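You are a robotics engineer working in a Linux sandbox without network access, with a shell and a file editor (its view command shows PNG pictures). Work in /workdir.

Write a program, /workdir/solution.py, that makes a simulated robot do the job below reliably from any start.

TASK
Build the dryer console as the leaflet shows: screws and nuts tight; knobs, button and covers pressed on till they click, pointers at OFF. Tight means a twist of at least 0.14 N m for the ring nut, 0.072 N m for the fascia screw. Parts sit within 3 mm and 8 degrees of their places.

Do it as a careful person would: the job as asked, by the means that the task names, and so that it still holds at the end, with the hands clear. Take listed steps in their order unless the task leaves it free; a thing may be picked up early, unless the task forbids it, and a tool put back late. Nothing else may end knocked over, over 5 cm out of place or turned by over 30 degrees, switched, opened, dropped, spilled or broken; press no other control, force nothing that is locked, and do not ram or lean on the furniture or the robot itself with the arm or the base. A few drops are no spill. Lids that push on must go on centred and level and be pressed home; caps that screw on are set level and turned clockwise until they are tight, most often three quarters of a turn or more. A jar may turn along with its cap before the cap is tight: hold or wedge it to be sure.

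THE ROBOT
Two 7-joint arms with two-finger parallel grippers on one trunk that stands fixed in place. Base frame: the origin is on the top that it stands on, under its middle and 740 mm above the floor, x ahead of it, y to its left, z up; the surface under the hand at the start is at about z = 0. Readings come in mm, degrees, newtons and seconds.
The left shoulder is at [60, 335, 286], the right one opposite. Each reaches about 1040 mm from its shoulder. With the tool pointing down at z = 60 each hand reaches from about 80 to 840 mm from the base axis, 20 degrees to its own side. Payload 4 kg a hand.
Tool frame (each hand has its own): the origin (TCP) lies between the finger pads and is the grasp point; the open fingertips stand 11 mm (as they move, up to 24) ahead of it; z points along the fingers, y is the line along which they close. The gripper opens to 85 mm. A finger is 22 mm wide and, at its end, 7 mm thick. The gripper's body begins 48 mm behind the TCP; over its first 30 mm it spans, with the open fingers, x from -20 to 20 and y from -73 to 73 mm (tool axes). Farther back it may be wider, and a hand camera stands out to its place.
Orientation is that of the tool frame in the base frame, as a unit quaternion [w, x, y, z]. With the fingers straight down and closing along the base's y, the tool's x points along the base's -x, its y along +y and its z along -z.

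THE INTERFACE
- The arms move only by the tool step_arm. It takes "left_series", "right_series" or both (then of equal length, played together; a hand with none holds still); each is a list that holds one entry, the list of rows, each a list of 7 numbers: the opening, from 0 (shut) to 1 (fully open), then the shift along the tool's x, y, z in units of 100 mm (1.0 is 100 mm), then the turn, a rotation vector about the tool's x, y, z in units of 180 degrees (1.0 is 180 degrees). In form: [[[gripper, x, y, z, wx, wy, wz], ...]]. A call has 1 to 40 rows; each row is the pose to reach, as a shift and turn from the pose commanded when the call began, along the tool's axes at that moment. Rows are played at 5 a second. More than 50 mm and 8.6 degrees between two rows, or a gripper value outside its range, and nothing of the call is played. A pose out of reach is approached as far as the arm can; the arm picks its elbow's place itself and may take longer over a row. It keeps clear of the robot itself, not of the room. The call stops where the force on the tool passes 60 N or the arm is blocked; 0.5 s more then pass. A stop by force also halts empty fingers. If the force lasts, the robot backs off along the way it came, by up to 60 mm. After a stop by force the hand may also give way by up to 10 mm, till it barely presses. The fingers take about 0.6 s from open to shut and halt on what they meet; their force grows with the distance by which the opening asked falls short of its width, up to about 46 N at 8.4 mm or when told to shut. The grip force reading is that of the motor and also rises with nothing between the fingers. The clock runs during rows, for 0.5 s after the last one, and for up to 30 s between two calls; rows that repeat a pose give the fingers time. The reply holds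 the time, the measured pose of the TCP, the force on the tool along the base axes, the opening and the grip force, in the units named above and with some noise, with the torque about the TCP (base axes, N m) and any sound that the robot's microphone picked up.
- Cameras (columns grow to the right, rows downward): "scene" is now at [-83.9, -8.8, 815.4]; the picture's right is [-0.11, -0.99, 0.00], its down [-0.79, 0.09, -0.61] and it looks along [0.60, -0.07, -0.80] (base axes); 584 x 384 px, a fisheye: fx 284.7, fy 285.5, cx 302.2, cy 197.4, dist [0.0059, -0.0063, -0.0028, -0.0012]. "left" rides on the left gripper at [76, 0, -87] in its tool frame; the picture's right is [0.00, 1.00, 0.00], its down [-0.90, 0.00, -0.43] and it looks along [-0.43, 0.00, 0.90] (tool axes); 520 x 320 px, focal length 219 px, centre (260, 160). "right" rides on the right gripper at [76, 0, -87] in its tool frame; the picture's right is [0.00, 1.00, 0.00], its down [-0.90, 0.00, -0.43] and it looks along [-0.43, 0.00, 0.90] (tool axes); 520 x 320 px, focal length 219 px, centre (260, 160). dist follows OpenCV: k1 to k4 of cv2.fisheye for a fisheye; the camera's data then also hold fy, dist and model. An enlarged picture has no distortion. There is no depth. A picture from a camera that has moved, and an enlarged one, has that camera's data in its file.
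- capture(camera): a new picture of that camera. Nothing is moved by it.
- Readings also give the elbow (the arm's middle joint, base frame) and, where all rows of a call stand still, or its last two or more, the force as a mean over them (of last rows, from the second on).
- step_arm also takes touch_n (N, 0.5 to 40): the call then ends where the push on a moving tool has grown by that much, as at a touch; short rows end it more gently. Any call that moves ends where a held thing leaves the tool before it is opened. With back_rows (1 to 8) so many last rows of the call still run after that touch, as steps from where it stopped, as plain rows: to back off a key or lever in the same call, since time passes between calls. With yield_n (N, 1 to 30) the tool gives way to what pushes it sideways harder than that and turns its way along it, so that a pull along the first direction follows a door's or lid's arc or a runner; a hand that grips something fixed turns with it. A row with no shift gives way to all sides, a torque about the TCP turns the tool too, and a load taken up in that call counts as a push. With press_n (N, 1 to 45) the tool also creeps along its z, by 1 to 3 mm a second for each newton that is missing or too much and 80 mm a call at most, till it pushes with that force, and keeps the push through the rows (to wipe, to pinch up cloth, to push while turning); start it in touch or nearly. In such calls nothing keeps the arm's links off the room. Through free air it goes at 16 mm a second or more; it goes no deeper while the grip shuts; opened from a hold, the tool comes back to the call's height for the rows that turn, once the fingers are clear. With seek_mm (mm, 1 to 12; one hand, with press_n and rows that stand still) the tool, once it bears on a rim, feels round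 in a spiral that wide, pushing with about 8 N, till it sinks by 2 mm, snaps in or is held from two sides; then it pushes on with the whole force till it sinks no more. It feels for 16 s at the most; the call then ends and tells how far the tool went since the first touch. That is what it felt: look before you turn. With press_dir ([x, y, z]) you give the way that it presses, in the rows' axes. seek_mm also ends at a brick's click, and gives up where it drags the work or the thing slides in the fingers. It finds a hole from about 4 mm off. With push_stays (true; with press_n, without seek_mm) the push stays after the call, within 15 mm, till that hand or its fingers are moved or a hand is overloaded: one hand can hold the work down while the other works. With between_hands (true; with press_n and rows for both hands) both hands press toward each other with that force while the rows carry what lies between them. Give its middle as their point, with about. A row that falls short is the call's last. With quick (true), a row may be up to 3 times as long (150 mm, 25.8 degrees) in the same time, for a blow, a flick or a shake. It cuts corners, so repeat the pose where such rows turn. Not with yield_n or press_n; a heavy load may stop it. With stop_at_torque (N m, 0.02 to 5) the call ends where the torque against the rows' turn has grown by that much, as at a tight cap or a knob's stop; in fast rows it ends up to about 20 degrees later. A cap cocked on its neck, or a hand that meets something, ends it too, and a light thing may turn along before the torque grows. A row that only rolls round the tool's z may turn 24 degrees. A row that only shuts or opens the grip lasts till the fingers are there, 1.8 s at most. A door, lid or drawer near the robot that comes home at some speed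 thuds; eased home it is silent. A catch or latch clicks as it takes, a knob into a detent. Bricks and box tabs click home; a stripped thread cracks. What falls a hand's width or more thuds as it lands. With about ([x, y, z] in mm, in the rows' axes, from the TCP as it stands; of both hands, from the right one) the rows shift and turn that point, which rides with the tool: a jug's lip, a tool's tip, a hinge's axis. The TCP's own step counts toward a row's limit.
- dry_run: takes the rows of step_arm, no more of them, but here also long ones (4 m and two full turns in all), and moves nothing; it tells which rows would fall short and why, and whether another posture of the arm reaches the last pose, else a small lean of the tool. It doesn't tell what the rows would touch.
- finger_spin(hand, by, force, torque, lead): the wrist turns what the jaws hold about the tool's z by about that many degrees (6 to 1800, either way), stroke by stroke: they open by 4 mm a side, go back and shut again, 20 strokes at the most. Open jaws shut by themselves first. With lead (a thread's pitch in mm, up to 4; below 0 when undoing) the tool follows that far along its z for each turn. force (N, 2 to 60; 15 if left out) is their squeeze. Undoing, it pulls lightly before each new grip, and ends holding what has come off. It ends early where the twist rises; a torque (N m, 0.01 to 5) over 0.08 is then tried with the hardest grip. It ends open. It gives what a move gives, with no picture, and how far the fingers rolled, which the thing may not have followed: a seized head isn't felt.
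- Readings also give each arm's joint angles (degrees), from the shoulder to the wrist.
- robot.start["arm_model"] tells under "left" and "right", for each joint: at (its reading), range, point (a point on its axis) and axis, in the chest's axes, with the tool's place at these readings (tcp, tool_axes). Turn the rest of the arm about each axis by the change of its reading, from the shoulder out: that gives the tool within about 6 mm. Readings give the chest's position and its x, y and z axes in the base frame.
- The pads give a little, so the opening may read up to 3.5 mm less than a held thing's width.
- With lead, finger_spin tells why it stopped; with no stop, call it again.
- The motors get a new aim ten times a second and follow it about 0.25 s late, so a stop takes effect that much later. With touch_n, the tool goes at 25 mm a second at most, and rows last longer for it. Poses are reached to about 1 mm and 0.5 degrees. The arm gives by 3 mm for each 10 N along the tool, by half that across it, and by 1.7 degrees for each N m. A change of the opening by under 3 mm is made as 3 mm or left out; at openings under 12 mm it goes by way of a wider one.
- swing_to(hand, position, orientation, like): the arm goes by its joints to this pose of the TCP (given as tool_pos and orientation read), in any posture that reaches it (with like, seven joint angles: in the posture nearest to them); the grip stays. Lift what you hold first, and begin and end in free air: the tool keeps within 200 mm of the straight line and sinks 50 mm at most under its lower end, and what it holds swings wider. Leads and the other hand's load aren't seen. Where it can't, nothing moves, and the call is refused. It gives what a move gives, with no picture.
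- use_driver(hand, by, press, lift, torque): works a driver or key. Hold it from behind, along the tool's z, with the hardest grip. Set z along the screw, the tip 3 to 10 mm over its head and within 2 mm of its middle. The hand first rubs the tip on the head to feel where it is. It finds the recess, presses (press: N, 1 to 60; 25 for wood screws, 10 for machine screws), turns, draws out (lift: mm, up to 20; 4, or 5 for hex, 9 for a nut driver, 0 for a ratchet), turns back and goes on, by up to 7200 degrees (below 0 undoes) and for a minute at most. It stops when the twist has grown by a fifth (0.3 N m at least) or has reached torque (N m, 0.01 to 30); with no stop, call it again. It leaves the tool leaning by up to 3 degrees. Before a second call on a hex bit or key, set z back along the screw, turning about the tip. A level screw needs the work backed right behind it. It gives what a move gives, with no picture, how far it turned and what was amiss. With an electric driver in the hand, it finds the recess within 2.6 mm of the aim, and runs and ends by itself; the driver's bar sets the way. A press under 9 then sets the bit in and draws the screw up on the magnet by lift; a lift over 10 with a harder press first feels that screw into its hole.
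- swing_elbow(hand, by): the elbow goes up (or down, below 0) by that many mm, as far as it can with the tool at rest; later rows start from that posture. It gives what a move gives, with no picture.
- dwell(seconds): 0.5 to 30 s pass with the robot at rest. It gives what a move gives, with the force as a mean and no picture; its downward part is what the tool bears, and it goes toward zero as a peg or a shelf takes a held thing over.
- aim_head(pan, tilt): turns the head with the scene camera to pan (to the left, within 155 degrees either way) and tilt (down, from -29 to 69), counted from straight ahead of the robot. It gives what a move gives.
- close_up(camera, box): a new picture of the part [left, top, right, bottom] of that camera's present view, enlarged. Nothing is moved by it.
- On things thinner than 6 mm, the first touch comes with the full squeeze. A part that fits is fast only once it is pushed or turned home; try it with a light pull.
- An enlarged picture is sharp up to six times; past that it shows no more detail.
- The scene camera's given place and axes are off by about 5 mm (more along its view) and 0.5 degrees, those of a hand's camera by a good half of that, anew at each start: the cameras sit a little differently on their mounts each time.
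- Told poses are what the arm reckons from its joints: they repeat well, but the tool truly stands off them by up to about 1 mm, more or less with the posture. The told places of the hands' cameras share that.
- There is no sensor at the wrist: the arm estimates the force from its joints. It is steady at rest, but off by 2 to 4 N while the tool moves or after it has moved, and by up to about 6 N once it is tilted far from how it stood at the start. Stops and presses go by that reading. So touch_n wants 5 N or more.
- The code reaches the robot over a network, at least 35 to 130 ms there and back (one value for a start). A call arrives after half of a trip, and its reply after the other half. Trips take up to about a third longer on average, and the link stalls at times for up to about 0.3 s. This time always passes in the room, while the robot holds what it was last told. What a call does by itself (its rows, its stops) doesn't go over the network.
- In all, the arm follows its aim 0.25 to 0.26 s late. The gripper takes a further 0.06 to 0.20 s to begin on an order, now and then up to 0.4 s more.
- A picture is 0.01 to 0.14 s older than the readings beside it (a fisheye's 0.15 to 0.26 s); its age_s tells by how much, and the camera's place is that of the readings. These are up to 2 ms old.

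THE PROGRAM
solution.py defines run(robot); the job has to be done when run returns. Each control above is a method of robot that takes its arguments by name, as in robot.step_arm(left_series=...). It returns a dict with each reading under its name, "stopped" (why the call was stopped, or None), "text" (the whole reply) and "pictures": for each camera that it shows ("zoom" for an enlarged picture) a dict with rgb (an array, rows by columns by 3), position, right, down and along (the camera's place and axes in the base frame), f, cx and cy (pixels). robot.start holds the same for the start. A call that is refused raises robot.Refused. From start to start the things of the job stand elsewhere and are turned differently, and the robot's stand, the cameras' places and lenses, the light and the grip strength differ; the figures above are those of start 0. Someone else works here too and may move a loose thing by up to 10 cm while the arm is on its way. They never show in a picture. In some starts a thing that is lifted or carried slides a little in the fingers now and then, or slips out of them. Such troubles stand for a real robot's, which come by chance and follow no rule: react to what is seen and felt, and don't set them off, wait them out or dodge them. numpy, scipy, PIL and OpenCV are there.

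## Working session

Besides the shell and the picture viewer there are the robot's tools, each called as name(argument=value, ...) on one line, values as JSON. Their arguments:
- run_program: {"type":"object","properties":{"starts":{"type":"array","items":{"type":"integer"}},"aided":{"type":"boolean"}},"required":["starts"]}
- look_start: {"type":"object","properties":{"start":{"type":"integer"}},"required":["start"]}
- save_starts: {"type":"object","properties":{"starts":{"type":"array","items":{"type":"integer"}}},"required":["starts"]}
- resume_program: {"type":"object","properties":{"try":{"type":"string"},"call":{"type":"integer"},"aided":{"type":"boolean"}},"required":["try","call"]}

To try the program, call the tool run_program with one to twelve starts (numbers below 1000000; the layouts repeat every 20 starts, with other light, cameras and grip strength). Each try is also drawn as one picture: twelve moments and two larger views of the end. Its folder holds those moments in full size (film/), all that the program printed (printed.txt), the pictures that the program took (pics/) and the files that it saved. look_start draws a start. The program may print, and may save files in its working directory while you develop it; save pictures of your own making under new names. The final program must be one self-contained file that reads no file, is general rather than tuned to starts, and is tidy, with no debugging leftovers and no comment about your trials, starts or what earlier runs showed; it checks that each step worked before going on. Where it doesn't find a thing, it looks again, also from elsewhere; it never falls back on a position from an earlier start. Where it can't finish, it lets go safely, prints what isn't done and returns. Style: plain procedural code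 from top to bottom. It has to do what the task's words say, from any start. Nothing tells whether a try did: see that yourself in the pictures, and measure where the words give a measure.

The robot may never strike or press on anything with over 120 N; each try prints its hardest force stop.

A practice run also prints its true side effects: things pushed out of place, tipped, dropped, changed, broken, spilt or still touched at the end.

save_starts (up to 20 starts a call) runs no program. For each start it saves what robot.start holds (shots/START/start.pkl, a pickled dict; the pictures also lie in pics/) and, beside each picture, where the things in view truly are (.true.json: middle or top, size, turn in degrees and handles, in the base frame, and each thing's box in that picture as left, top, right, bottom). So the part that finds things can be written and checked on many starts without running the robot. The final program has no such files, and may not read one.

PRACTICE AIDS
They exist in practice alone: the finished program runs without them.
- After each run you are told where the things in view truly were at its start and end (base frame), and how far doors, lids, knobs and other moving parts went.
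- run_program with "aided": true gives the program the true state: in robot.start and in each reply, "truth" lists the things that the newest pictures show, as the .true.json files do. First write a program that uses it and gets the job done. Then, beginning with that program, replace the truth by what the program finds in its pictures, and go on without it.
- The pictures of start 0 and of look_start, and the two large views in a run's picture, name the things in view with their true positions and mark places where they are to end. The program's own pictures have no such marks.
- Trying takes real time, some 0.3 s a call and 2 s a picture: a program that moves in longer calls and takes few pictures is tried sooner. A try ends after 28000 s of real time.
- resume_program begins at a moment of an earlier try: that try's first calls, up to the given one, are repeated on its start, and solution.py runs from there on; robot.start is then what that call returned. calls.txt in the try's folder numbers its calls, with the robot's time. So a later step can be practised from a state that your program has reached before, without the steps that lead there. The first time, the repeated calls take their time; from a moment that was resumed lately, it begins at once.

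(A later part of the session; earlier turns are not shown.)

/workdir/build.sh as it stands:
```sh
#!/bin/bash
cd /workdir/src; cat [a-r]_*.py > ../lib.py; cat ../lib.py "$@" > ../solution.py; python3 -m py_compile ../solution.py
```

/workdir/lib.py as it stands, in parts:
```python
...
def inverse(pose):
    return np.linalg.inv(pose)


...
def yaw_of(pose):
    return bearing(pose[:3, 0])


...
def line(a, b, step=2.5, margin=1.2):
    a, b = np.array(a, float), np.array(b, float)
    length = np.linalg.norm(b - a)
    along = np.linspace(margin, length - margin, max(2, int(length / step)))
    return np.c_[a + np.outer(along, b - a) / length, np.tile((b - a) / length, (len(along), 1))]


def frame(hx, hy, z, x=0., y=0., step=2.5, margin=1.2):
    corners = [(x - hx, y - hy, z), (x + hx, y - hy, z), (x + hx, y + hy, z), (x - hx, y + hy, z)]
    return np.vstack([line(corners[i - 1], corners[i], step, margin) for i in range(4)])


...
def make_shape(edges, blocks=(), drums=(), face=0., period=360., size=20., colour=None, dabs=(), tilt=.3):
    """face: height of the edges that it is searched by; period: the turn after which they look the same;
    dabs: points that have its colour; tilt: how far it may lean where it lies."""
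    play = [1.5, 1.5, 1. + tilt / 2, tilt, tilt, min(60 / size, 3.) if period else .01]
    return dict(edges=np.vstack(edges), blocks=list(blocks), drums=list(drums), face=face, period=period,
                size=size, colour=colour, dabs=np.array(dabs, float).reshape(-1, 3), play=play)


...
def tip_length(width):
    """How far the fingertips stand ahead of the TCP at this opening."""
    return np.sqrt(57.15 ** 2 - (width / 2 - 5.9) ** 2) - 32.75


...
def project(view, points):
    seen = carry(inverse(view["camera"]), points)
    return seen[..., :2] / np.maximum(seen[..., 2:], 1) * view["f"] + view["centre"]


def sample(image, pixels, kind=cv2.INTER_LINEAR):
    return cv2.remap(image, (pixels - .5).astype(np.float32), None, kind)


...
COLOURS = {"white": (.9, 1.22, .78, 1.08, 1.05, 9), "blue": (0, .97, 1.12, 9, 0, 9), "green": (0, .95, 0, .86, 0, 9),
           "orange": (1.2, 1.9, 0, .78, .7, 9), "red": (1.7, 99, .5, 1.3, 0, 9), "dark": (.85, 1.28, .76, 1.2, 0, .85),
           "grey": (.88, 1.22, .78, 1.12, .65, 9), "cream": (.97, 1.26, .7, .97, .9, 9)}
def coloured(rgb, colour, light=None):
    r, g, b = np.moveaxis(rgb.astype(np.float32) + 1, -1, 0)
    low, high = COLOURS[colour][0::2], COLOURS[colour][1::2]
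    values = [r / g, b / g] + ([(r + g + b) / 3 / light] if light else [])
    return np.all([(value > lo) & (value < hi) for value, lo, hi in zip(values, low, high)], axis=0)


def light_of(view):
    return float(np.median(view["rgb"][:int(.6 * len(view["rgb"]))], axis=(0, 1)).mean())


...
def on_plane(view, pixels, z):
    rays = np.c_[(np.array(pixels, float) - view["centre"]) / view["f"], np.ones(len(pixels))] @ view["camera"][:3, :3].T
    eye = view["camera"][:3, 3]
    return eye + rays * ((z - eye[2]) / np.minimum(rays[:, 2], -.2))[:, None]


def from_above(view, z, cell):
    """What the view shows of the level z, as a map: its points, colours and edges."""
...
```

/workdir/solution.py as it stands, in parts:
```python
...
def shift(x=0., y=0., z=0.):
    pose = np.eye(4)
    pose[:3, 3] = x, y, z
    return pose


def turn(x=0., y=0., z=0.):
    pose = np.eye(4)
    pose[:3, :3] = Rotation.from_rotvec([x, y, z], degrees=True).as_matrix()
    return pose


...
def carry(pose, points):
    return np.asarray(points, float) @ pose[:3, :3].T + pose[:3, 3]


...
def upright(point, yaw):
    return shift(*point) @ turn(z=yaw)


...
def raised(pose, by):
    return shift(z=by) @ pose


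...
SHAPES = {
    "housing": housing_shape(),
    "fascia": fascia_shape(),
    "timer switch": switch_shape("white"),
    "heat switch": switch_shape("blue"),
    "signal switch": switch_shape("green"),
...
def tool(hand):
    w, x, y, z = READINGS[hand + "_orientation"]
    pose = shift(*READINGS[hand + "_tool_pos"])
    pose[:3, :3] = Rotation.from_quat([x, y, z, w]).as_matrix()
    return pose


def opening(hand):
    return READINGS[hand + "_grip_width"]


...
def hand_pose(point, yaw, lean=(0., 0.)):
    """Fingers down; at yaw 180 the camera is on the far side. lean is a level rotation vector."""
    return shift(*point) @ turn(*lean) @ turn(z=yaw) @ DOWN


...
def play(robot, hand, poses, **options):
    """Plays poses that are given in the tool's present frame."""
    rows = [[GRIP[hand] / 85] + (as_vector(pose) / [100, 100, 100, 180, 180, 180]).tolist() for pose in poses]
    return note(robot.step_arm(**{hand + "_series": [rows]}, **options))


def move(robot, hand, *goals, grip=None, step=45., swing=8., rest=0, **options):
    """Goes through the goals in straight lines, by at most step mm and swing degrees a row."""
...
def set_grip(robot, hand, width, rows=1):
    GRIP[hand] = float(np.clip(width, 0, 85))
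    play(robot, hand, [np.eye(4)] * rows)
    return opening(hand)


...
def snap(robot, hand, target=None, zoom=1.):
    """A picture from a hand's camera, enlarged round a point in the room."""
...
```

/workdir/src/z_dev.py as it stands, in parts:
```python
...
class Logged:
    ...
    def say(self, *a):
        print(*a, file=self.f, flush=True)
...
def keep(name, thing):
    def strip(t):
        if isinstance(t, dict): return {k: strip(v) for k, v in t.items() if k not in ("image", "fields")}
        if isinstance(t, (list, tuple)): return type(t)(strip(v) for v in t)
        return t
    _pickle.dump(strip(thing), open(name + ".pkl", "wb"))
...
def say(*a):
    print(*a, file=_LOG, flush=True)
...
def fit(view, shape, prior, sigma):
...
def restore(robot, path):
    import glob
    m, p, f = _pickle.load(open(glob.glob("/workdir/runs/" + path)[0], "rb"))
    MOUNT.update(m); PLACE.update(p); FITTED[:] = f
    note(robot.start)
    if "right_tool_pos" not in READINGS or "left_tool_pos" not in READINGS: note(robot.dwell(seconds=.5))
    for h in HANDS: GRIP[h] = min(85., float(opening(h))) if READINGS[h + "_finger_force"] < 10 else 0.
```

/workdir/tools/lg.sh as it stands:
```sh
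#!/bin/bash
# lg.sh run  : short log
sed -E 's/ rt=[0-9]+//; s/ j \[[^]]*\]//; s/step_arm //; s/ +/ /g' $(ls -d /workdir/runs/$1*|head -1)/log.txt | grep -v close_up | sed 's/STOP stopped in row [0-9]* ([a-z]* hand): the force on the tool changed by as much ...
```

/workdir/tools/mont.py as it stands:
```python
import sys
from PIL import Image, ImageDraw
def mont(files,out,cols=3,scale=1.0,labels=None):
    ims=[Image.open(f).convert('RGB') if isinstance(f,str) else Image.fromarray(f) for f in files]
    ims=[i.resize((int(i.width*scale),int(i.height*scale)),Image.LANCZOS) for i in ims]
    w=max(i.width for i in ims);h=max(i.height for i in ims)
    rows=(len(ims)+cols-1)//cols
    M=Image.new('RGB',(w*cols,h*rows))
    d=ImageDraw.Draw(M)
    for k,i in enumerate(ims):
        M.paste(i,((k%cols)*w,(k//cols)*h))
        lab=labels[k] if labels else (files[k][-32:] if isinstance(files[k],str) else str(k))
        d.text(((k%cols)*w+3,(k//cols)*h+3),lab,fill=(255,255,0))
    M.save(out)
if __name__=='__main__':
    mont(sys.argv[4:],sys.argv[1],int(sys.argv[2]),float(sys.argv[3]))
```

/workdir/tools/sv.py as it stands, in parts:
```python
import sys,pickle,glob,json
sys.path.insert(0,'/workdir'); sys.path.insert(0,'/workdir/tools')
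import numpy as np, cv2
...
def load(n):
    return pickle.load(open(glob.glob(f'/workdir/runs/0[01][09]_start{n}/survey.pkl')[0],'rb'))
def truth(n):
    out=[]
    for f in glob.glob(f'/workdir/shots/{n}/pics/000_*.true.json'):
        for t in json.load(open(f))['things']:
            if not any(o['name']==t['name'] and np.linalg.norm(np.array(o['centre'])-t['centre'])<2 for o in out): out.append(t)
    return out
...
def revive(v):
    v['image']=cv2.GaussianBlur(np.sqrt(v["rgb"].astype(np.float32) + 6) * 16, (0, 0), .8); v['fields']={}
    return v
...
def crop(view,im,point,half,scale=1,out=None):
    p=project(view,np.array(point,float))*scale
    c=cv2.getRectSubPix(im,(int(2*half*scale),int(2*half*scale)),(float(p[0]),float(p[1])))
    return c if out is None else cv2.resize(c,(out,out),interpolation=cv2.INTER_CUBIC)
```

View /workdir/view/a.png

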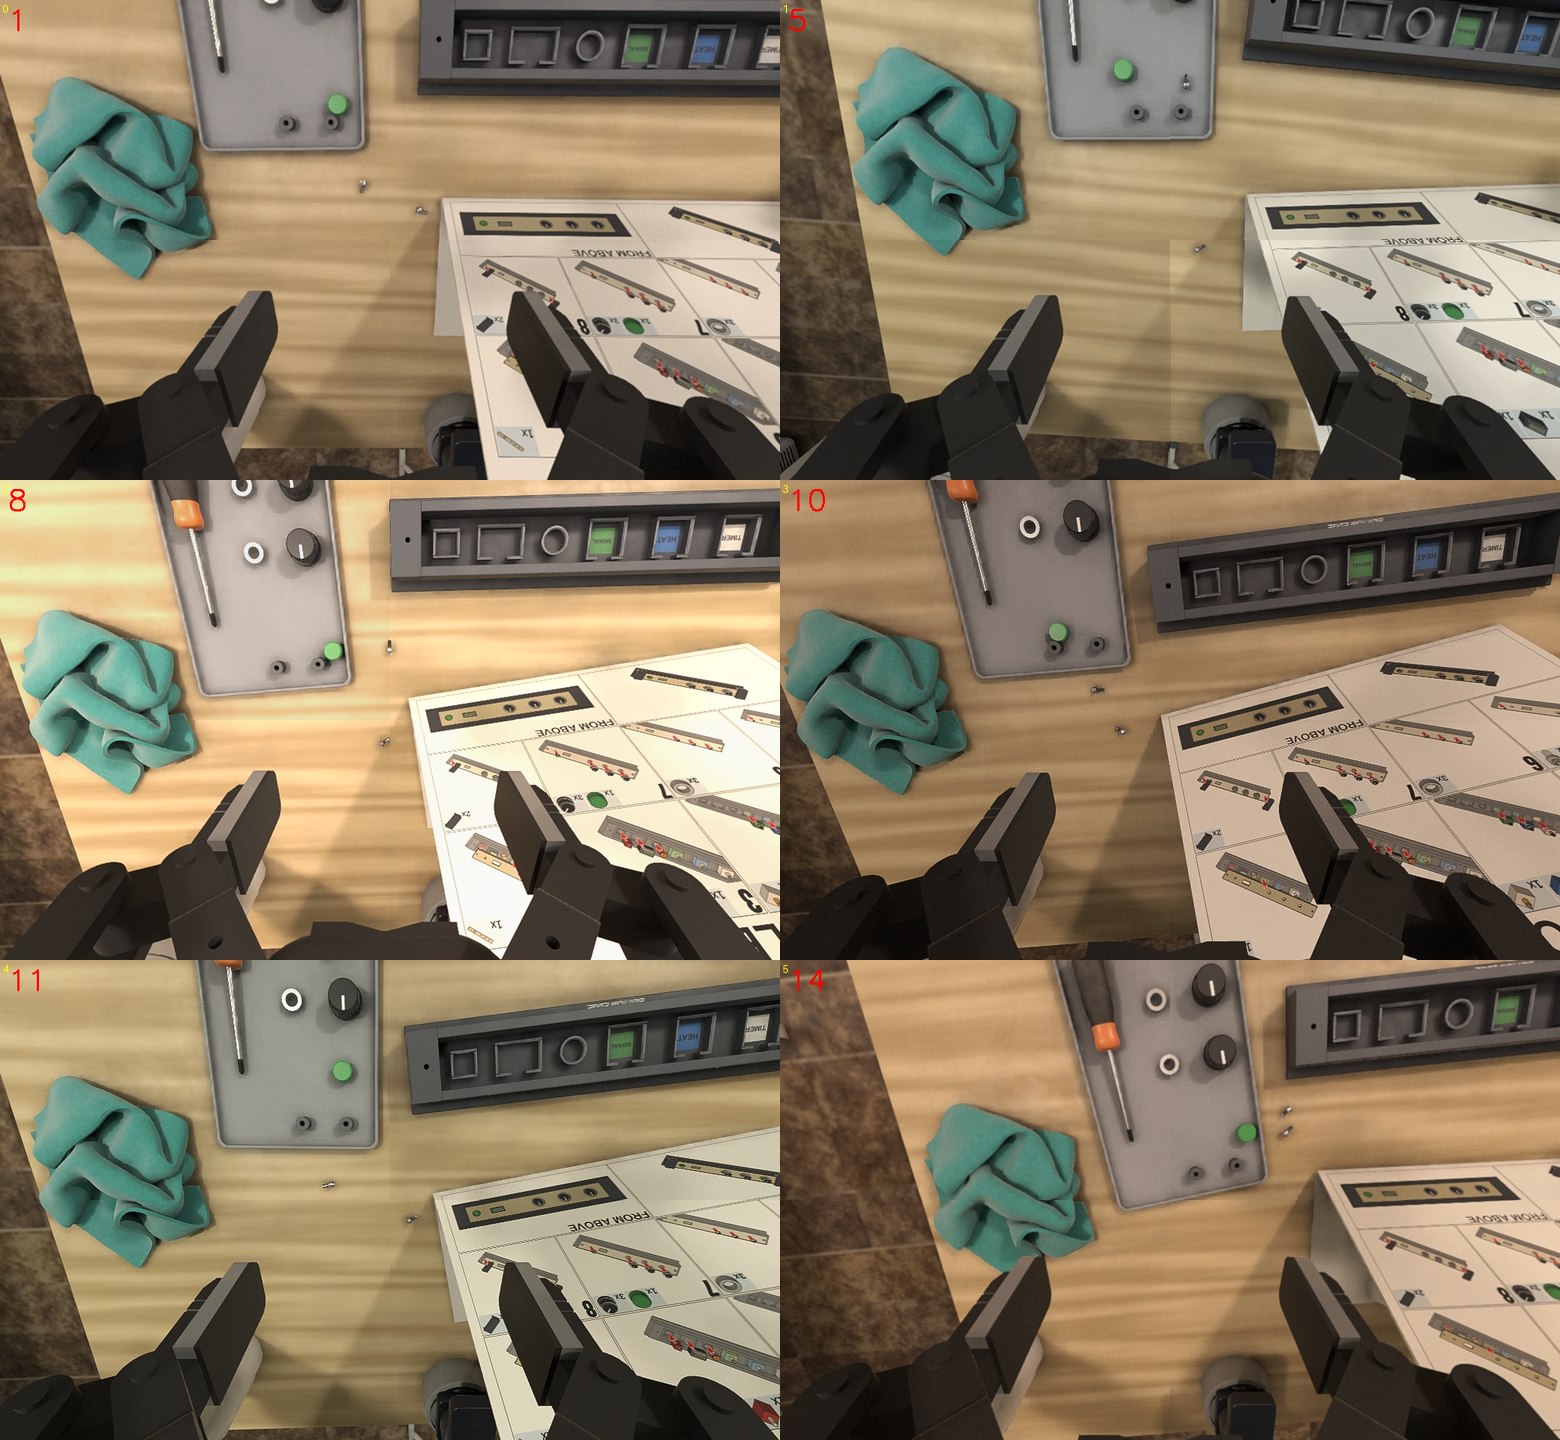

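```bash
cd /workdir; cat runs/015_start0/calls.txt | tail -8; sed -n '/^def run/,$p' runs/015_start0/solution.py
cat > src/t_5.py <<'EOF'
def run(robot):
    robot=Logged(robot); restore(robot,'013_start0/state.pkl')
    hand='left'
    say('w',set_grip(robot,hand,0))
    move(robot,hand,tool(hand))
    t=tool(hand); set_grip(robot,hand,32); 
    for i in range(5): play(robot,hand,[turn(z=-24)])
    say('w',set_grip(robot,hand,0))
    for i in range(30):
        r=play(robot,hand,[turn(z=3)]*6); say('   torque',3*i+3,r['left_wrist_torque'],r.get('heard'),r['left_grip_width'])
    set_grip(robot,hand,34); move(robot,hand,raised(tool(hand),60))
    v=snap(robot,hand,(516,-140,40),2)
    F,q=fit(v,SHAPES['fascia'],upright((514.5,-131,33),101),[4.5,4.5,1.,.3,.1,4])
    move(robot,'left',hand_pose((500,200,300),180),grip=85)
    views=[]
    def level(roll): return shift(520,-20,150)@turn(x=-90)@turn(z=roll)
    move(robot,'right',hand_pose((520,-250,200),90),hand_pose((520,-20,150),90,(85,0)))
    move(robot,'left',hand_pose((540,-80,340),180,(0,-25)))
    base=tool('right')
    for roll,widths in ((0,(14,)),(90,(14,40,60)),):
        for i in range(4 if roll else 0): play(robot,'right',[turn(z=22.5)])
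        for w in widths:
            set_grip(robot,'right',w,2)
            for back,z in ((0,6),(-100,1.8)):
                v=snap(robot,'left',carry(tool('right'),[0,0,back]),z); views.append((v,tool('right'),opening('right')))
    keep('hand',views)
EOF
./build.sh z_dev.py t_5.py
```

```text
126 177.7 s close_up
127 178.6 s step_arm
128 180.4 s step_arm
129 180.4 s close_up
130 242.5 s finger_spin
131 242.6 s close_up
132 312.0 s finger_spin
133 312.1 s close_up
def run(robot):
    robot=Logged(robot); restore(robot,'013_start0/state.pkl')
    move(robot,'right',hand_pose((520,-450,180),180))
    hand='left'; name='ring nut'
    H=upright((514.5,-131,0),101)
    part=upright((496,223,4),95)
    g=grasp_pose(part,1.,21.4,90)
    travel(robot,hand,raised(g,45),grip=40)
    v=snap(robot,hand,carry(part,[0,0,5]),5)
    part,q=fit(v,SHAPES[name],part,[2,2,.7,.2,.2,.01])
    part=upright([*part[:2,3],4.],yaw_of(part))
    g=grasp_pose(part,1.,21.4,90)
    move(robot,hand,raised(g,15),grip=32); move(robot,hand,g,touch_n=10)
    say('width',set_grip(robot,hand,0))
    held=inverse(tool(hand))@part; held[1,3]=0
    seat=shift(SEAT_X['signal switch'],0,FASCIA_Z)
    goal=H@seat@inverse(held)
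    travel(robot,hand,raised(goal,32),height=110)
    v=snap(robot,hand,carry(H@seat,[0,0,15]),2.2)
    held,q=fit_held(v,name,held); say('held',as_vector(held))
    v['covers'].append((v['tool']@held,SHAPES[name]))
    F,q=fit(v,SHAPES['fascia'],H@shift(z=33),[1.5,1.5,.7,.1,.1,.3]); H=F@shift(z=-33)
    goal=H@seat@inverse(held)
    move(robot,hand,raised(goal,26))
    r=move(robot,hand,raised(goal,0),touch_n=6)
    say('depth',as_vector(inverse(goal)@tool(hand)))
    v=snap(robot,hand,carry(H@seat,[0,0,10]),5); fit_held(v,name,held)
    for i in range(2):
        r=note(robot.finger_spin(hand=hand,by=1080,force=15,torque=.17,lead=1.))
        say('depth',as_vector(inverse(goal)@tool(hand)), r['left_wrist_torque'])
        v=snap(robot,hand,carry(H@seat,[0,0,10]),5); fit(v,SHAPES[name],H@seat@shift(z=3),[.5,.5,4,.3,.3,.01])
    PLACE['housing']=H
    keep('state',(MOUNT,PLACE,FITTED))
```

```bash
cd /workdir; grep -n finger_spin runs/016_start0/calls.txt; grep finger_spin runs/016_start0/log.txt | cut -c1-300
```

```text
130:130 242.5 s finger_spin
132:132 312.0 s finger_spin
133:133 350.0 s finger_spin
1 t=350.0 rt=95 finger_spin l  {'by': 1080, 'force': 15, 'torque': 0.17, 'lead': 1.0} [516.0, -140.2, 65.0] F [-1.3, 1.3, 0.5] w 32.5 0.0 j [38, 62, -21, 52, 20, 69, 76] STOP the twist at the wrist rose to the torque asked for fingers rolled:322.0 strokes:4
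```

resume_program(try="016_start0", call=133)

```text
start 0: the program ran to its end; ended at 435 s after 61 calls; force stops 0; side effects: none; picture: runs/023_start0/film.png
truly, at the start (base frame, mm): console housing middle [508.0, -134.0, 17.0], turned 99.0 degrees; timer switch middle [632.0, -508.0, 32.0], turned 96.0 degrees; heat switch middle [560.0, -515.0, 32.0], turned 96.0 degrees; signal switch middle [704.0, -500.0, 32.0], turned 96.0 degrees; buzzer middle [697.0, -415.0, 17.0], turned 96.0 degrees; time display middle [623.0, -423.0, 21.0], turned 96.0 degrees; start switch middle [554.0, -431.0, 26.0], turned 96.0 degrees; console fascia middle [673.0, -126.0, 19.0], turned 93.0 degrees; ring nut middle [628.0, 233.0, 8.0], turned 95.0 degrees; control knob middle [632.0, 177.0, 17.0], turned 95.0 degrees; ring nut middle [562.0, 228.0, 8.0], turned 95.0 degrees; control knob middle [566.0, 171.0, 17.0], turned 95.0 degrees; ring nut middle [496.0, 223.0, 8.0], turned 95.0 degrees; control knob middle [501.0, 166.0, 17.0], turned 95.0 degrees; start button middle [412.0, 203.0, 11.0], turned 38.0 degrees; fascia screw middle [304.0, 197.0, 4.0], turned -21.0 degrees
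truly, at the end (base frame, mm): console housing middle [514.0, -131.0, 17.0], turned 101.0 degrees; timer switch middle [540.0, -284.0, 33.0], turned 101.0 degrees; signal switch middle [513.0, -140.0, 33.0], turned 99.0 degrees; time display middle [491.0, -25.0, 22.0], turned 101.0 degrees; start switch middle [483.0, 34.0, 27.0], turned 101.0 degrees; console fascia middle [515.0, -131.0, 36.0], turned 100.0 degrees; ring nut middle [628.0, 233.0, 8.0], turned 95.0 degrees; control knob middle [632.0, 177.0, 17.0], turned 95.0 degrees; ring nut middle [562.0, 228.0, 8.0], turned 95.0 degrees; control knob middle [566.0, 171.0, 17.0], turned 95.0 degrees; ring nut middle [516.0, -140.0, 42.0], turned 77.0 degrees; control knob middle [501.0, 166.0, 17.0], turned 95.0 degrees; start button middle [412.0, 203.0, 11.0], turned 38.0 degrees; end cover middle [475.0, -522.0, 15.0], turned 96.0 degrees; fascia screw middle [396.0, 148.0, 7.0], turned -119.0 degrees; end cover middle [465.0, -438.0, 15.0], turned 96.0 degrees
```

```bash
cd /workdir; grep 'torque' runs/023_start0/log.txt | awk '{printf "%s:%s%s%s ", $2,$5,$6,$7}'; echo; tools/lg.sh 023 150 | grep -v 'torque' | grep -v ' l 6 ' | head -40
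cat > /tmp/a.py <<'EOF'
import sys; sys.path.insert(0,'/workdir/tools')
from sv import *
V=pickle.load(open('/workdir/runs/023_start0/hand.pkl','rb'))
ims=[]
for i,(v,T,w) in enumerate(V):
    # rectify onto the tool's mid plane that faces the camera
    fine=i%2==0; cell=.15 if fine else .55
    a,z=np.meshgrid((np.arange(520)-260)*cell,(35 if fine else 35)-np.arange(520)*cell)
    eye=carry(inverse(T),v['camera'][:3,3]); ax=1 if abs(eye[0])>abs(eye[1]) else 0
    P=np.zeros(a.shape+(3,)); P[...,ax]=a; P[...,2]=z
    im=sample(v['rgb'],project(v,carry(T,P)),cv2.INTER_CUBIC).copy()
    im=(255*(im/255.)**.6).astype(np.uint8)
    st=10 if fine else 20
    for k in range(-300,300,st):
        c=int(260+k/cell); r=int((35-k)/cell)
        cv2.line(im,(c,0),(c,8),(255,0,0)); cv2.line(im,(0,r),(8,r),(255,0,0)); cv2.putText(im,str(k),(10,r+4),0,.35,(255,0,0)); cv2.putText(im,str(k),(c-8,20),0,.3,(255,0,0))
        for j in range(-300,300,st): cv2.circle(im,(c,int((35-j)/cell)),1,(0,255,255),-1)
    print(i,w,eye.round(),tip_length(w)); ims.append(im)
mont([ims[k] for k in (0,2,4,1,3,7)],'/workdir/view/a.png',3,1)
EOF
python3 /tmp/a.py
```

```text
3:-0.06]None20.7 6:0.09]None20.7 9:0.27]None21.3 12:0.03]None21.3 15:0.06]None21.3 18:0.25]None21.3 21:0.34]None21.3 24:0.27]None21.6 27:0.28]None21.6 30:0.23]None22.1 33:0.24]None22.1 36:0.0]None22.1 39:0.17]None22.1 42:0.1]None22.1 45:0.08]None21.6 48:0.04]None21.6 51:0.04]None21.3 54:0.11]None20.7 57:0.07]None21.3 60:0.13]None21.3 63:0.06]None21.6 66:0.33]None21.6 69:0.25]None22.1 72:0.25]None22.1 75:0.13]None22.1 78:0.21]None22.1 81:0.02]None21.6 84:0.0]None21.6 87:-0.16]None21.3 90:-0.07]None21.3 
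1 t=351.1 l 1 [515.8, -140.2, 65.2] F [-1.5, 1.6, 2.5] w 21.6 45.6 
w 21.6
2 t=351.9 l 1 [515.8, -140.2, 65.2] F [-1.6, 1.2, 0.8] w 21.6 46.0 
3 t=352.9 l 1 [515.8, -140.2, 65.1] F [-1.2, 0.4, 0.6] w 32.5 0.1 
4 t=353.7 l 1 [516.6, -140.6, 65.4] F [-1.9, 1.7, 0.3] w 32.5 0.2 
5 t=354.8 l 1 [515.6, -140.2, 65.1] F [-1.5, 0.2, 1.0] w 32.5 0.1 
6 t=355.8 l 1 [515.3, -140.0, 64.7] F [-2.1, 0.5, -0.5] w 32.5 0.0 
7 t=356.6 l 1 [515.2, -140.6, 65.6] F [0.4, 3.2, 2.3] w 32.5 0.0 
8 t=357.5 l 1 [516.5, -139.6, 64.9] F [0.3, 0.6, 0.8] w 32.5 0.1 
9 t=358.7 l 1 [516.0, -140.5, 64.9] F [-2.6, -1.0, 2.4] w 21.3 46.2 
w 21.3
40 t=412.9 l 1 [515.7, -140.1, 64.7] F [-1.4, 2.8, 1.1] w 33.9 0.0 
41 t=413.8 l 2 [516.1, -140.0, 124.8] F [-3.1, 2.1, -0.3] w 33.9 0.0 
 fit v001 fascia q=0.72 pose [ 514.11 -128.77 33.66 0.01 0.02 100.45] d [ 2.27 -0.04 0.66 0.02 0.01 -0.55]
43 t=417.2 l 13 [500.5, 201.1, 300.2] F [-0.9, 1.5, -0.1] w 85.1 0.2 
44 t=423.3 r 23 [519.1, -19.2, 149.9] F [0.1, -1.3, 0.0] w 85.1 0.0 
45 t=425.2 l 7 [541.5, -79.6, 339.0] F [0.0, 0.9, 0.7] w 85.1 0.1 
46 t=427.0 r 2 [519.2, -19.5, 149.7] F [0.2, -1.2, 0.1] w 14.0 0.0 
49 t=428.1 r 1 [519.2, -19.3, 149.6] F [-0.2, -0.1, -0.4] w 14.0 0.0 
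50 t=429.0 r 1 [519.1, -19.3, 149.5] F [0.1, 0.6, 0.0] w 14.0 0.0 
51 t=430.0 r 1 [519.2, -19.5, 149.7] F [1.5, -0.9, -1.1] w 14.0 0.0 
52 t=431.1 r 1 [519.0, -19.3, 149.7] F [0.1, 0.5, -0.9] w 14.0 0.1 
53 t=432.0 r 2 [518.9, -19.3, 149.8] F [0.2, 0.4, -1.2] w 14.0 0.0 
56 t=433.5 r 2 [518.9, -19.3, 149.7] F [0.0, 0.4, -1.2] w 40.0 0.1 
59 t=435.0 r 2 [518.9, -19.3, 149.7] F [0.1, 0.5, -1.2] w 59.9 0.2 
0 14.0 [-294.  -53.  -87.] 24.389412842625532
1 14.0 [-294.  -53.  -87.] 24.389412842625532
2 14.0 [-52. 295. -86.] 24.389412842625532
3 14.0 [-52. 295. -86.] 24.389412842625532
4 40.0 [-52. 295. -86.] 22.63332330223603
5 40.0 [-52. 295. -86.] 22.63332330223603
6 59.9 [-52. 295. -86.] 19.09322520831435
7 59.9 [-52. 295. -86.] 19.09322520831435
```

View /workdir/view/a.png

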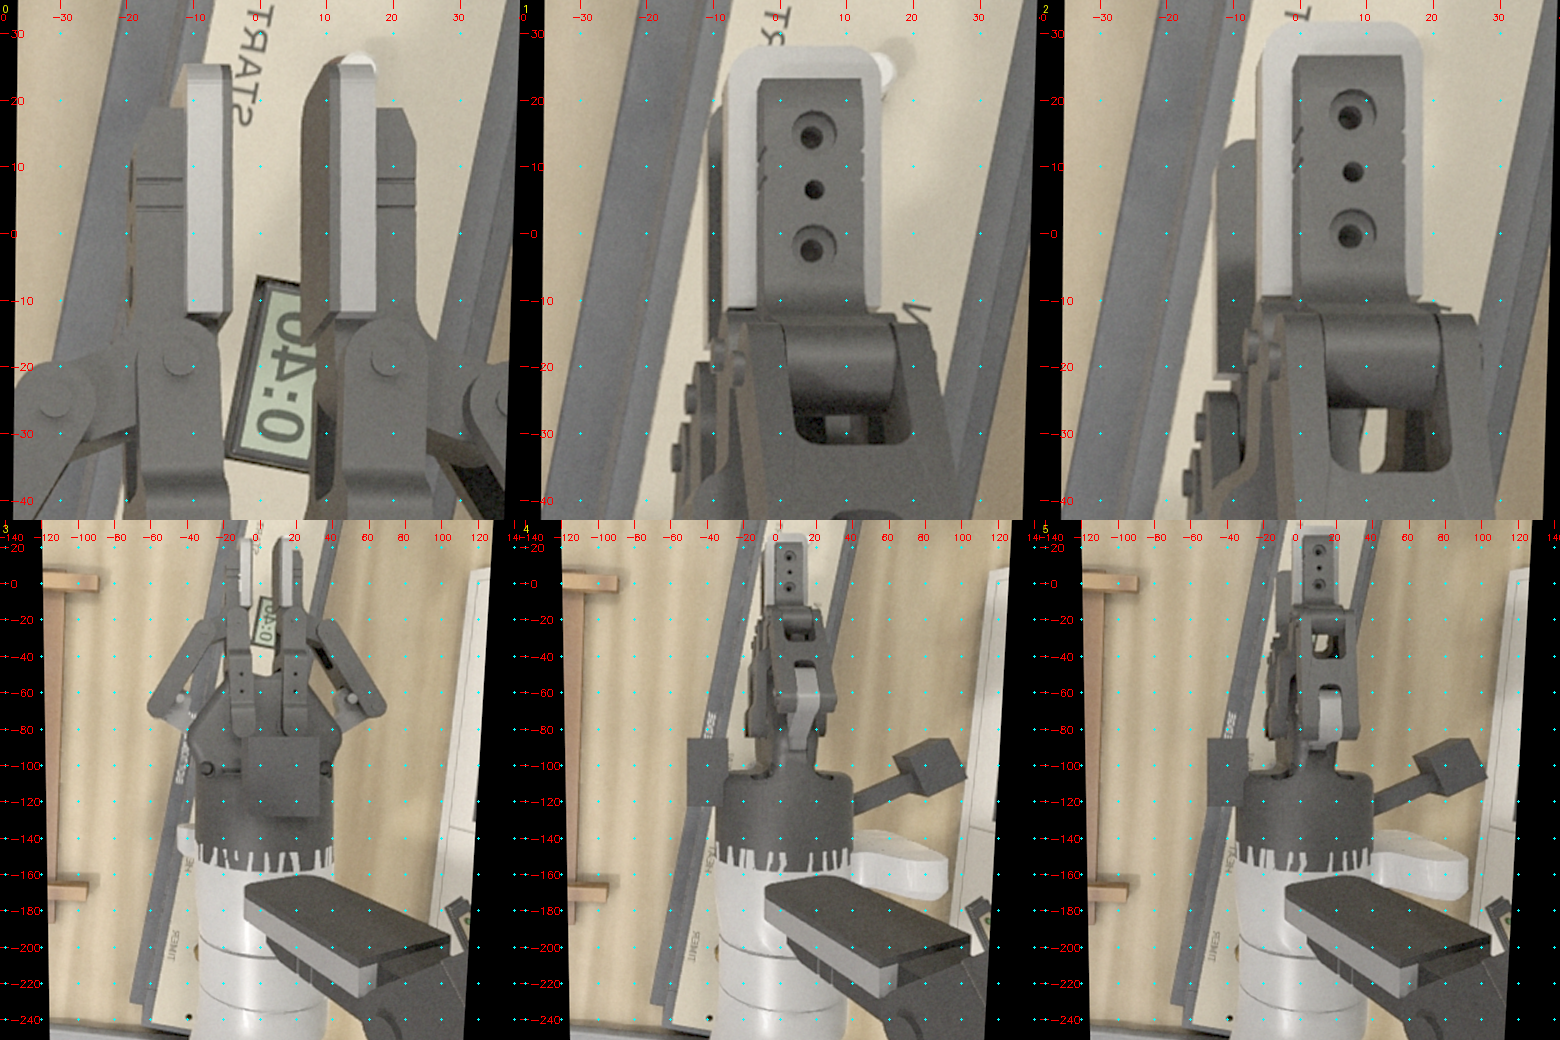

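```bash
cd /workdir; cat > /tmp/a.py <<'EOF'
import sys; sys.path.insert(0,'/workdir/tools')
from sv import *
import collections
for n in range(20):
    T=truth(n)
    print(n,[(t['name'][:9],t['centre'],t['yaw'],t['size'] if n<2 else '') for t in T if 'stand' in t['name'] or 'leaf' in t['name'] or 'driver' in t['name'] or 'rest' in t['name']])
print(collections.Counter(t['name'] for n in range(20) for t in truth(n)))
EOF
python3 /tmp/a.py | cut -c1-260
```

```text
0 []
1 []
2 []
3 []
4 []
5 []
6 []
7 []
8 []
9 []
10 []
11 []
12 []
13 []
14 []
15 []
16 [('dryer con', [571.0, 45.0, 162.0], 152.0, ''), ('fascia re', [634.0, -144.0, 8.0], 81.0, '')]
17 []
18 []
19 []
Counter({'control knob': 58, 'ring nut': 56, 'console housing': 20, 'timer switch': 20, 'heat switch': 20, 'signal switch': 20, 'buzzer': 20, 'time display': 20, 'start switch': 20, 'console fascia': 20, 'start button': 18, 'fascia screw': 13, 'end cover': 11,
```

```bash
cd /workdir; cat > /tmp/a.py <<'EOF'
import sys; sys.path.insert(0,'/workdir/tools')
from sv import *
P=pickle.load(open('/workdir/view/pans.pkl','rb'))
ims=[P[n][k]['rgb'] for n,k in ((1,'left_pan2'),(1,'right_pan'),(1,'left_pan'),(1,'right_pan2'))]
mont(ims,'/workdir/view/a.png',2,.8)
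EOF
python3 /tmp/a.py
```

```text
(no output)
```

View /workdir/view/a.png

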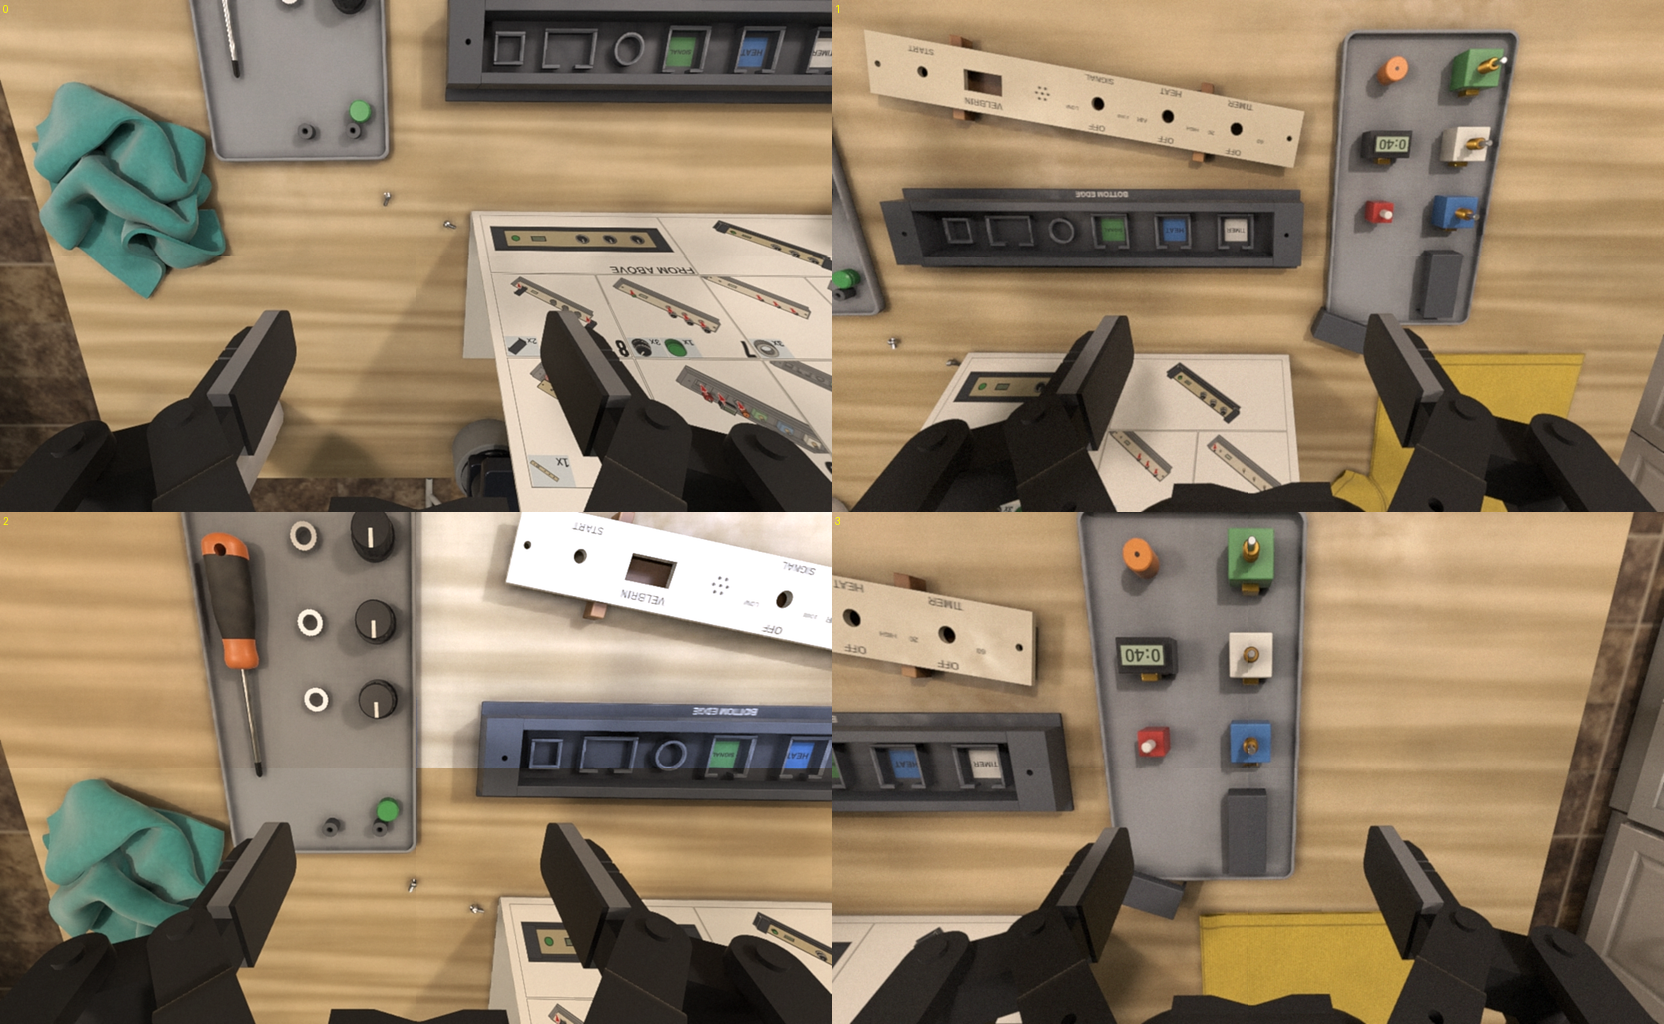

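```bash
cd /workdir; cat > /tmp/a.py <<'EOF'
import sys; sys.path.insert(0,'/workdir/tools')
from sv import *
np.set_printoptions(precision=1,suppress=True)
P=pickle.load(open('/workdir/view/pans.pkl','rb'))[1]
def ray(k,px):
    v=P[k]; d=np.r_[(np.array(px)/.8-v['centre'])/v['f'],1]@v['camera'][:3,:3].T; return v['camera'][:3,3],d/np.linalg.norm(d)
def tri(*rs):
    A=sum(np.eye(3)-np.outer(d,d) for o,d in rs); b=sum((np.eye(3)-np.outer(d,d))@o for o,d in rs); return np.linalg.solve(A,b)
L=tri(ray('left_pan2',(471,211)),ray('right_pan',(968-832,353)),ray('left_pan',(499,897-512))); print(L)
R=on_plane(P['right_pan'],[((1289-832)/.8,355/.8)],L[2])[0]; print(R,np.linalg.norm(R-L))
# slope: the left edge lies in the upright plane through L, square to the foot
u=(L-R)/np.linalg.norm(L-R)
for k,px in (('left_pan2',(521,510)),('left_pan2',(495,358)),('right_pan',(912-832,458))):
    o,d=ray(k,px); p=o+d*((L-o)@u)/(d@u); print(k,p,np.degrees(np.arctan2(p[2]-L[2],np.linalg.norm((p-L)[:2]))),np.linalg.norm(p-L))
print(on_plane(P['left_pan2'],[(463/.8,358/.8)],2))
for t in truth(16):
    if 'dryer' in t['name'] or 'rest' in t['name']: print(t)
EOF
python3 /tmp/a.py
```

```text
[338.9  36.8   5.5]
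[ 332.8 -383.8    5.5] 420.6690578303076
left_pan2 [199.4  38.8 249.4] 60.225302395557094 280.95900525385895
left_pan2 [246.8  38.1 163.9] 59.824915330417205 183.22941917576776
right_pan [269.7  37.8 104.4] 55.01824984862814 120.63916533055307
[[144.8  38.4   2. ]]
{'name': 'dryer console leaflet', 'centre': [571.0, 45.0, 162.0], 'size': [420.0, 193.0, 265.0], 'yaw': 152.0, 'tilt': 4, 'foot_top_z': [15.0, 308.0], 'box': [145, 45, 219, 208]}
{'name': 'fascia rest', 'centre': [634.0, -144.0, 8.0], 'size': [300.0, 80.0, 16.0], 'yaw': 81.0, 'tilt': 0, 'foot_top_z': [0.0, 16.0]}
```

```bash
cd /workdir; cat > /tmp/st.py <<'EOF'
import sys; sys.path.insert(0,'/workdir/tools')
from sv import *
np.set_printoptions(precision=1,suppress=True)
PP=pickle.load(open('/workdir/view/pans.pkl','rb'))
COLOURS['paper']=(.9,1.25,.78,1.1,.85,9)
LEAF=make_shape([frame(210,148.5,0,y=148.5,step=5.)],[(-210,210,0,297,-170,0)],size=260.)
def find_stand(view):
    points,rgb,_=from_above(view,5.,2.5)
    paper=cv2.morphologyEx((coloured(rgb,'paper',light_of(view))&(points[...,0]<450)).astype(np.uint8),cv2.MORPH_OPEN,np.ones((2,2)))
    count,labels,stats,_=cv2.connectedComponentsWithStats(cv2.dilate(paper,np.ones((3,3))))
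    spots=points[(labels==1+stats[1:,4].argmax())&(paper>0)]
    def foot(yaw):
        local=carry(turn(z=-yaw),spots); return local[local[:,1]<np.percentile(local[:,1],.3)+5]
    yaw=max(np.arange(50,130,.5),key=lambda yaw:len(foot(yaw)))
    f=foot(yaw)
    res=[]
    for x in (f[:,0].max()-210,f[:,0].min()+210):
        guess=turn(z=yaw)@shift(x,f[:,1].min(),5)@turn(x=60)
        res.append(fit(view,LEAF,guess,[4,1.5,2.5,.3,.7,.4]))
    return max(res,key=lambda r:r[1])
ims=[]
for n in range(20):
    line=f'{n} '
    for k in ('left_pan2','right_pan'):
        v=revive(PP[n][k])
        try: p,q=find_stand(v)
        except Exception as e: line+=str(e); continue
        line+=f'{k} q={q:.2f} {carry(p,[210,0,0])} {yaw_of(p):.1f}   '
        v.pop('image');v.pop('fields')
    print(line,flush=True)
EOF
python3 /tmp/st.py
```

```text
0 left_pan2 q=0.87 [324.1  20.2   3.2] 94.0   right_pan q=0.88 [324.4  22.3   6. ] 94.0   
1 left_pan2 q=0.87 [337.9  35.3   2.9] 89.3   right_pan q=0.87 [339.7  36.4   5.9] 89.2   
2 left_pan2 q=0.91 [ 327.1 -118.5    5.5] 91.4   right_pan q=0.67 [ 329.8 -175.2    4.1] 91.8   
3 left_pan2 q=0.85 [361.5 -96.5   4.4] 84.1   right_pan q=0.90 [ 353.7 -174.9    5.1] 84.5   
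4 left_pan2 q=0.88 [338.  -75.9   6. ] 89.6   right_pan q=0.89 [337.8 -62.3   3.4] 90.1   
5 left_pan2 q=0.88 [349.9   7.6   5.7] 92.3   right_pan q=0.88 [347.5   6.2   6. ] 92.3   
6 left_pan2 q=0.86 [326.7 -71.1   1.7] 92.9   right_pan q=0.88 [327.4 -60.5   5.8] 92.6   
7 left_pan2 q=0.89 [327.3  45.8   2.9] 92.7   right_pan q=0.88 [333.2  46.    5.3] 92.6   
8 left_pan2 q=0.86 [318.4  75.4   6.3] 99.2   right_pan q=0.86 [315.3  82.3   4.8] 99.3   
9 left_pan2 q=0.89 [ 342.5 -138.6    6.6] 88.9   right_pan q=0.90 [ 343.6 -172.5    5.1] 89.0   
10 left_pan2 q=0.90 [291.7 109.7   5. ] 105.4   right_pan q=0.89 [291.4 107.4   5.6] 105.4   
11 left_pan2 q=0.88 [298.4  43.    4.1] 101.1   right_pan q=0.88 [300.3  43.7   5.6] 101.1   
12 left_pan2 q=0.89 [353.5 -81.7   4. ] 90.7   right_pan q=0.88 [ 353.8 -181.9    5.1] 90.8   
13 left_pan2 q=0.18 [447.5   9.2  -1. ] 89.9   right_pan q=0.90 [ 383.8 -162.4    5. ] 84.7   
14 left_pan2 q=0.88 [327.4 -84.4   4.3] 93.0   right_pan q=0.70 [ 331.5 -172.5    6.2] 92.8   
15 left_pan2 q=0.87 [366.2  30.6   4.4] 85.6   right_pan q=0.89 [367.6  29.5   5.1] 85.6   
16 left_pan2 q=0.10 [450.9 393.9   9.5] 90.1   right_pan q=0.19 [455.1 173.1   7.4] 90.8   
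17 left_pan2 q=0.87 [354.2   0.5   4.9] 89.5   right_pan q=0.71 [355.2   0.2   3.4] 89.9   
18 left_pan2 q=0.86 [347.2  33.    3.3] 90.0   right_pan q=0.88 [348.2  33.5   5.5] 90.0   
19 left_pan2 q=0.86 [375.   21.8   3.7] 89.1   right_pan q=0.90 [375.7  19.6   4.3] 89.3   
```

```bash
cd /workdir; cat > /tmp/sc.py <<'EOF'
import sys; sys.path.insert(0,'/workdir/tools')
from sv import *
np.set_printoptions(precision=1,suppress=True)
PP=pickle.load(open('/workdir/view/pans.pkl','rb'))
def specks(view,count):
    points,rgb,_=from_above(view,4.,1.)
    seen=rgb.any(2)
    contrast=np.linalg.norm(np.sqrt(rgb.astype(np.float32))-np.sqrt(cv2.medianBlur(rgb,21).astype(np.float32)),axis=2)
    contrast[~seen]=1.
    r=np.hypot(*np.mgrid[-16:17,-16:17])
    disc=(r<6).astype(np.float32); ring_=((r>10)&(r<16)).astype(np.float32)
    score=cv2.filter2D(contrast,-1,disc/disc.sum()-1.5*ring_/ring_.sum())*cv2.erode(seen.astype(np.uint8),np.ones((13,13)))
    out=[]
    for i in range(count):
        row,col=np.unravel_index(score.argmax(),score.shape); out.append((score[row,col],points[row,col]))
        cv2.circle(score,(int(col),int(row)),10,-9.,-1)
    return out
rows=[]
for n in map(int,sys.argv[1:]):
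    v=revive(PP[n]['left_pan2'])
    S=specks(v,14); ims=[]
    for s,p in S:
        c=crop(v,v['rgb'],p,20,1,100).copy(); cv2.putText(c,f'{s:.1f}',(2,12),0,.45,(255,0,0)); ims.append(c)
    rows.append(np.hstack(ims)); cv2.putText(rows[-1],str(n),(2,95),0,.6,(0,0,255),2)
cv2.imwrite('/workdir/view/a.png',np.vstack(rows)[...,::-1])
EOF
python3 /tmp/sc.py 0 1 2 3 4 5 6 7 8 9 10 11 12 13 14 15 17 18 19
```

```text
(no output)
```

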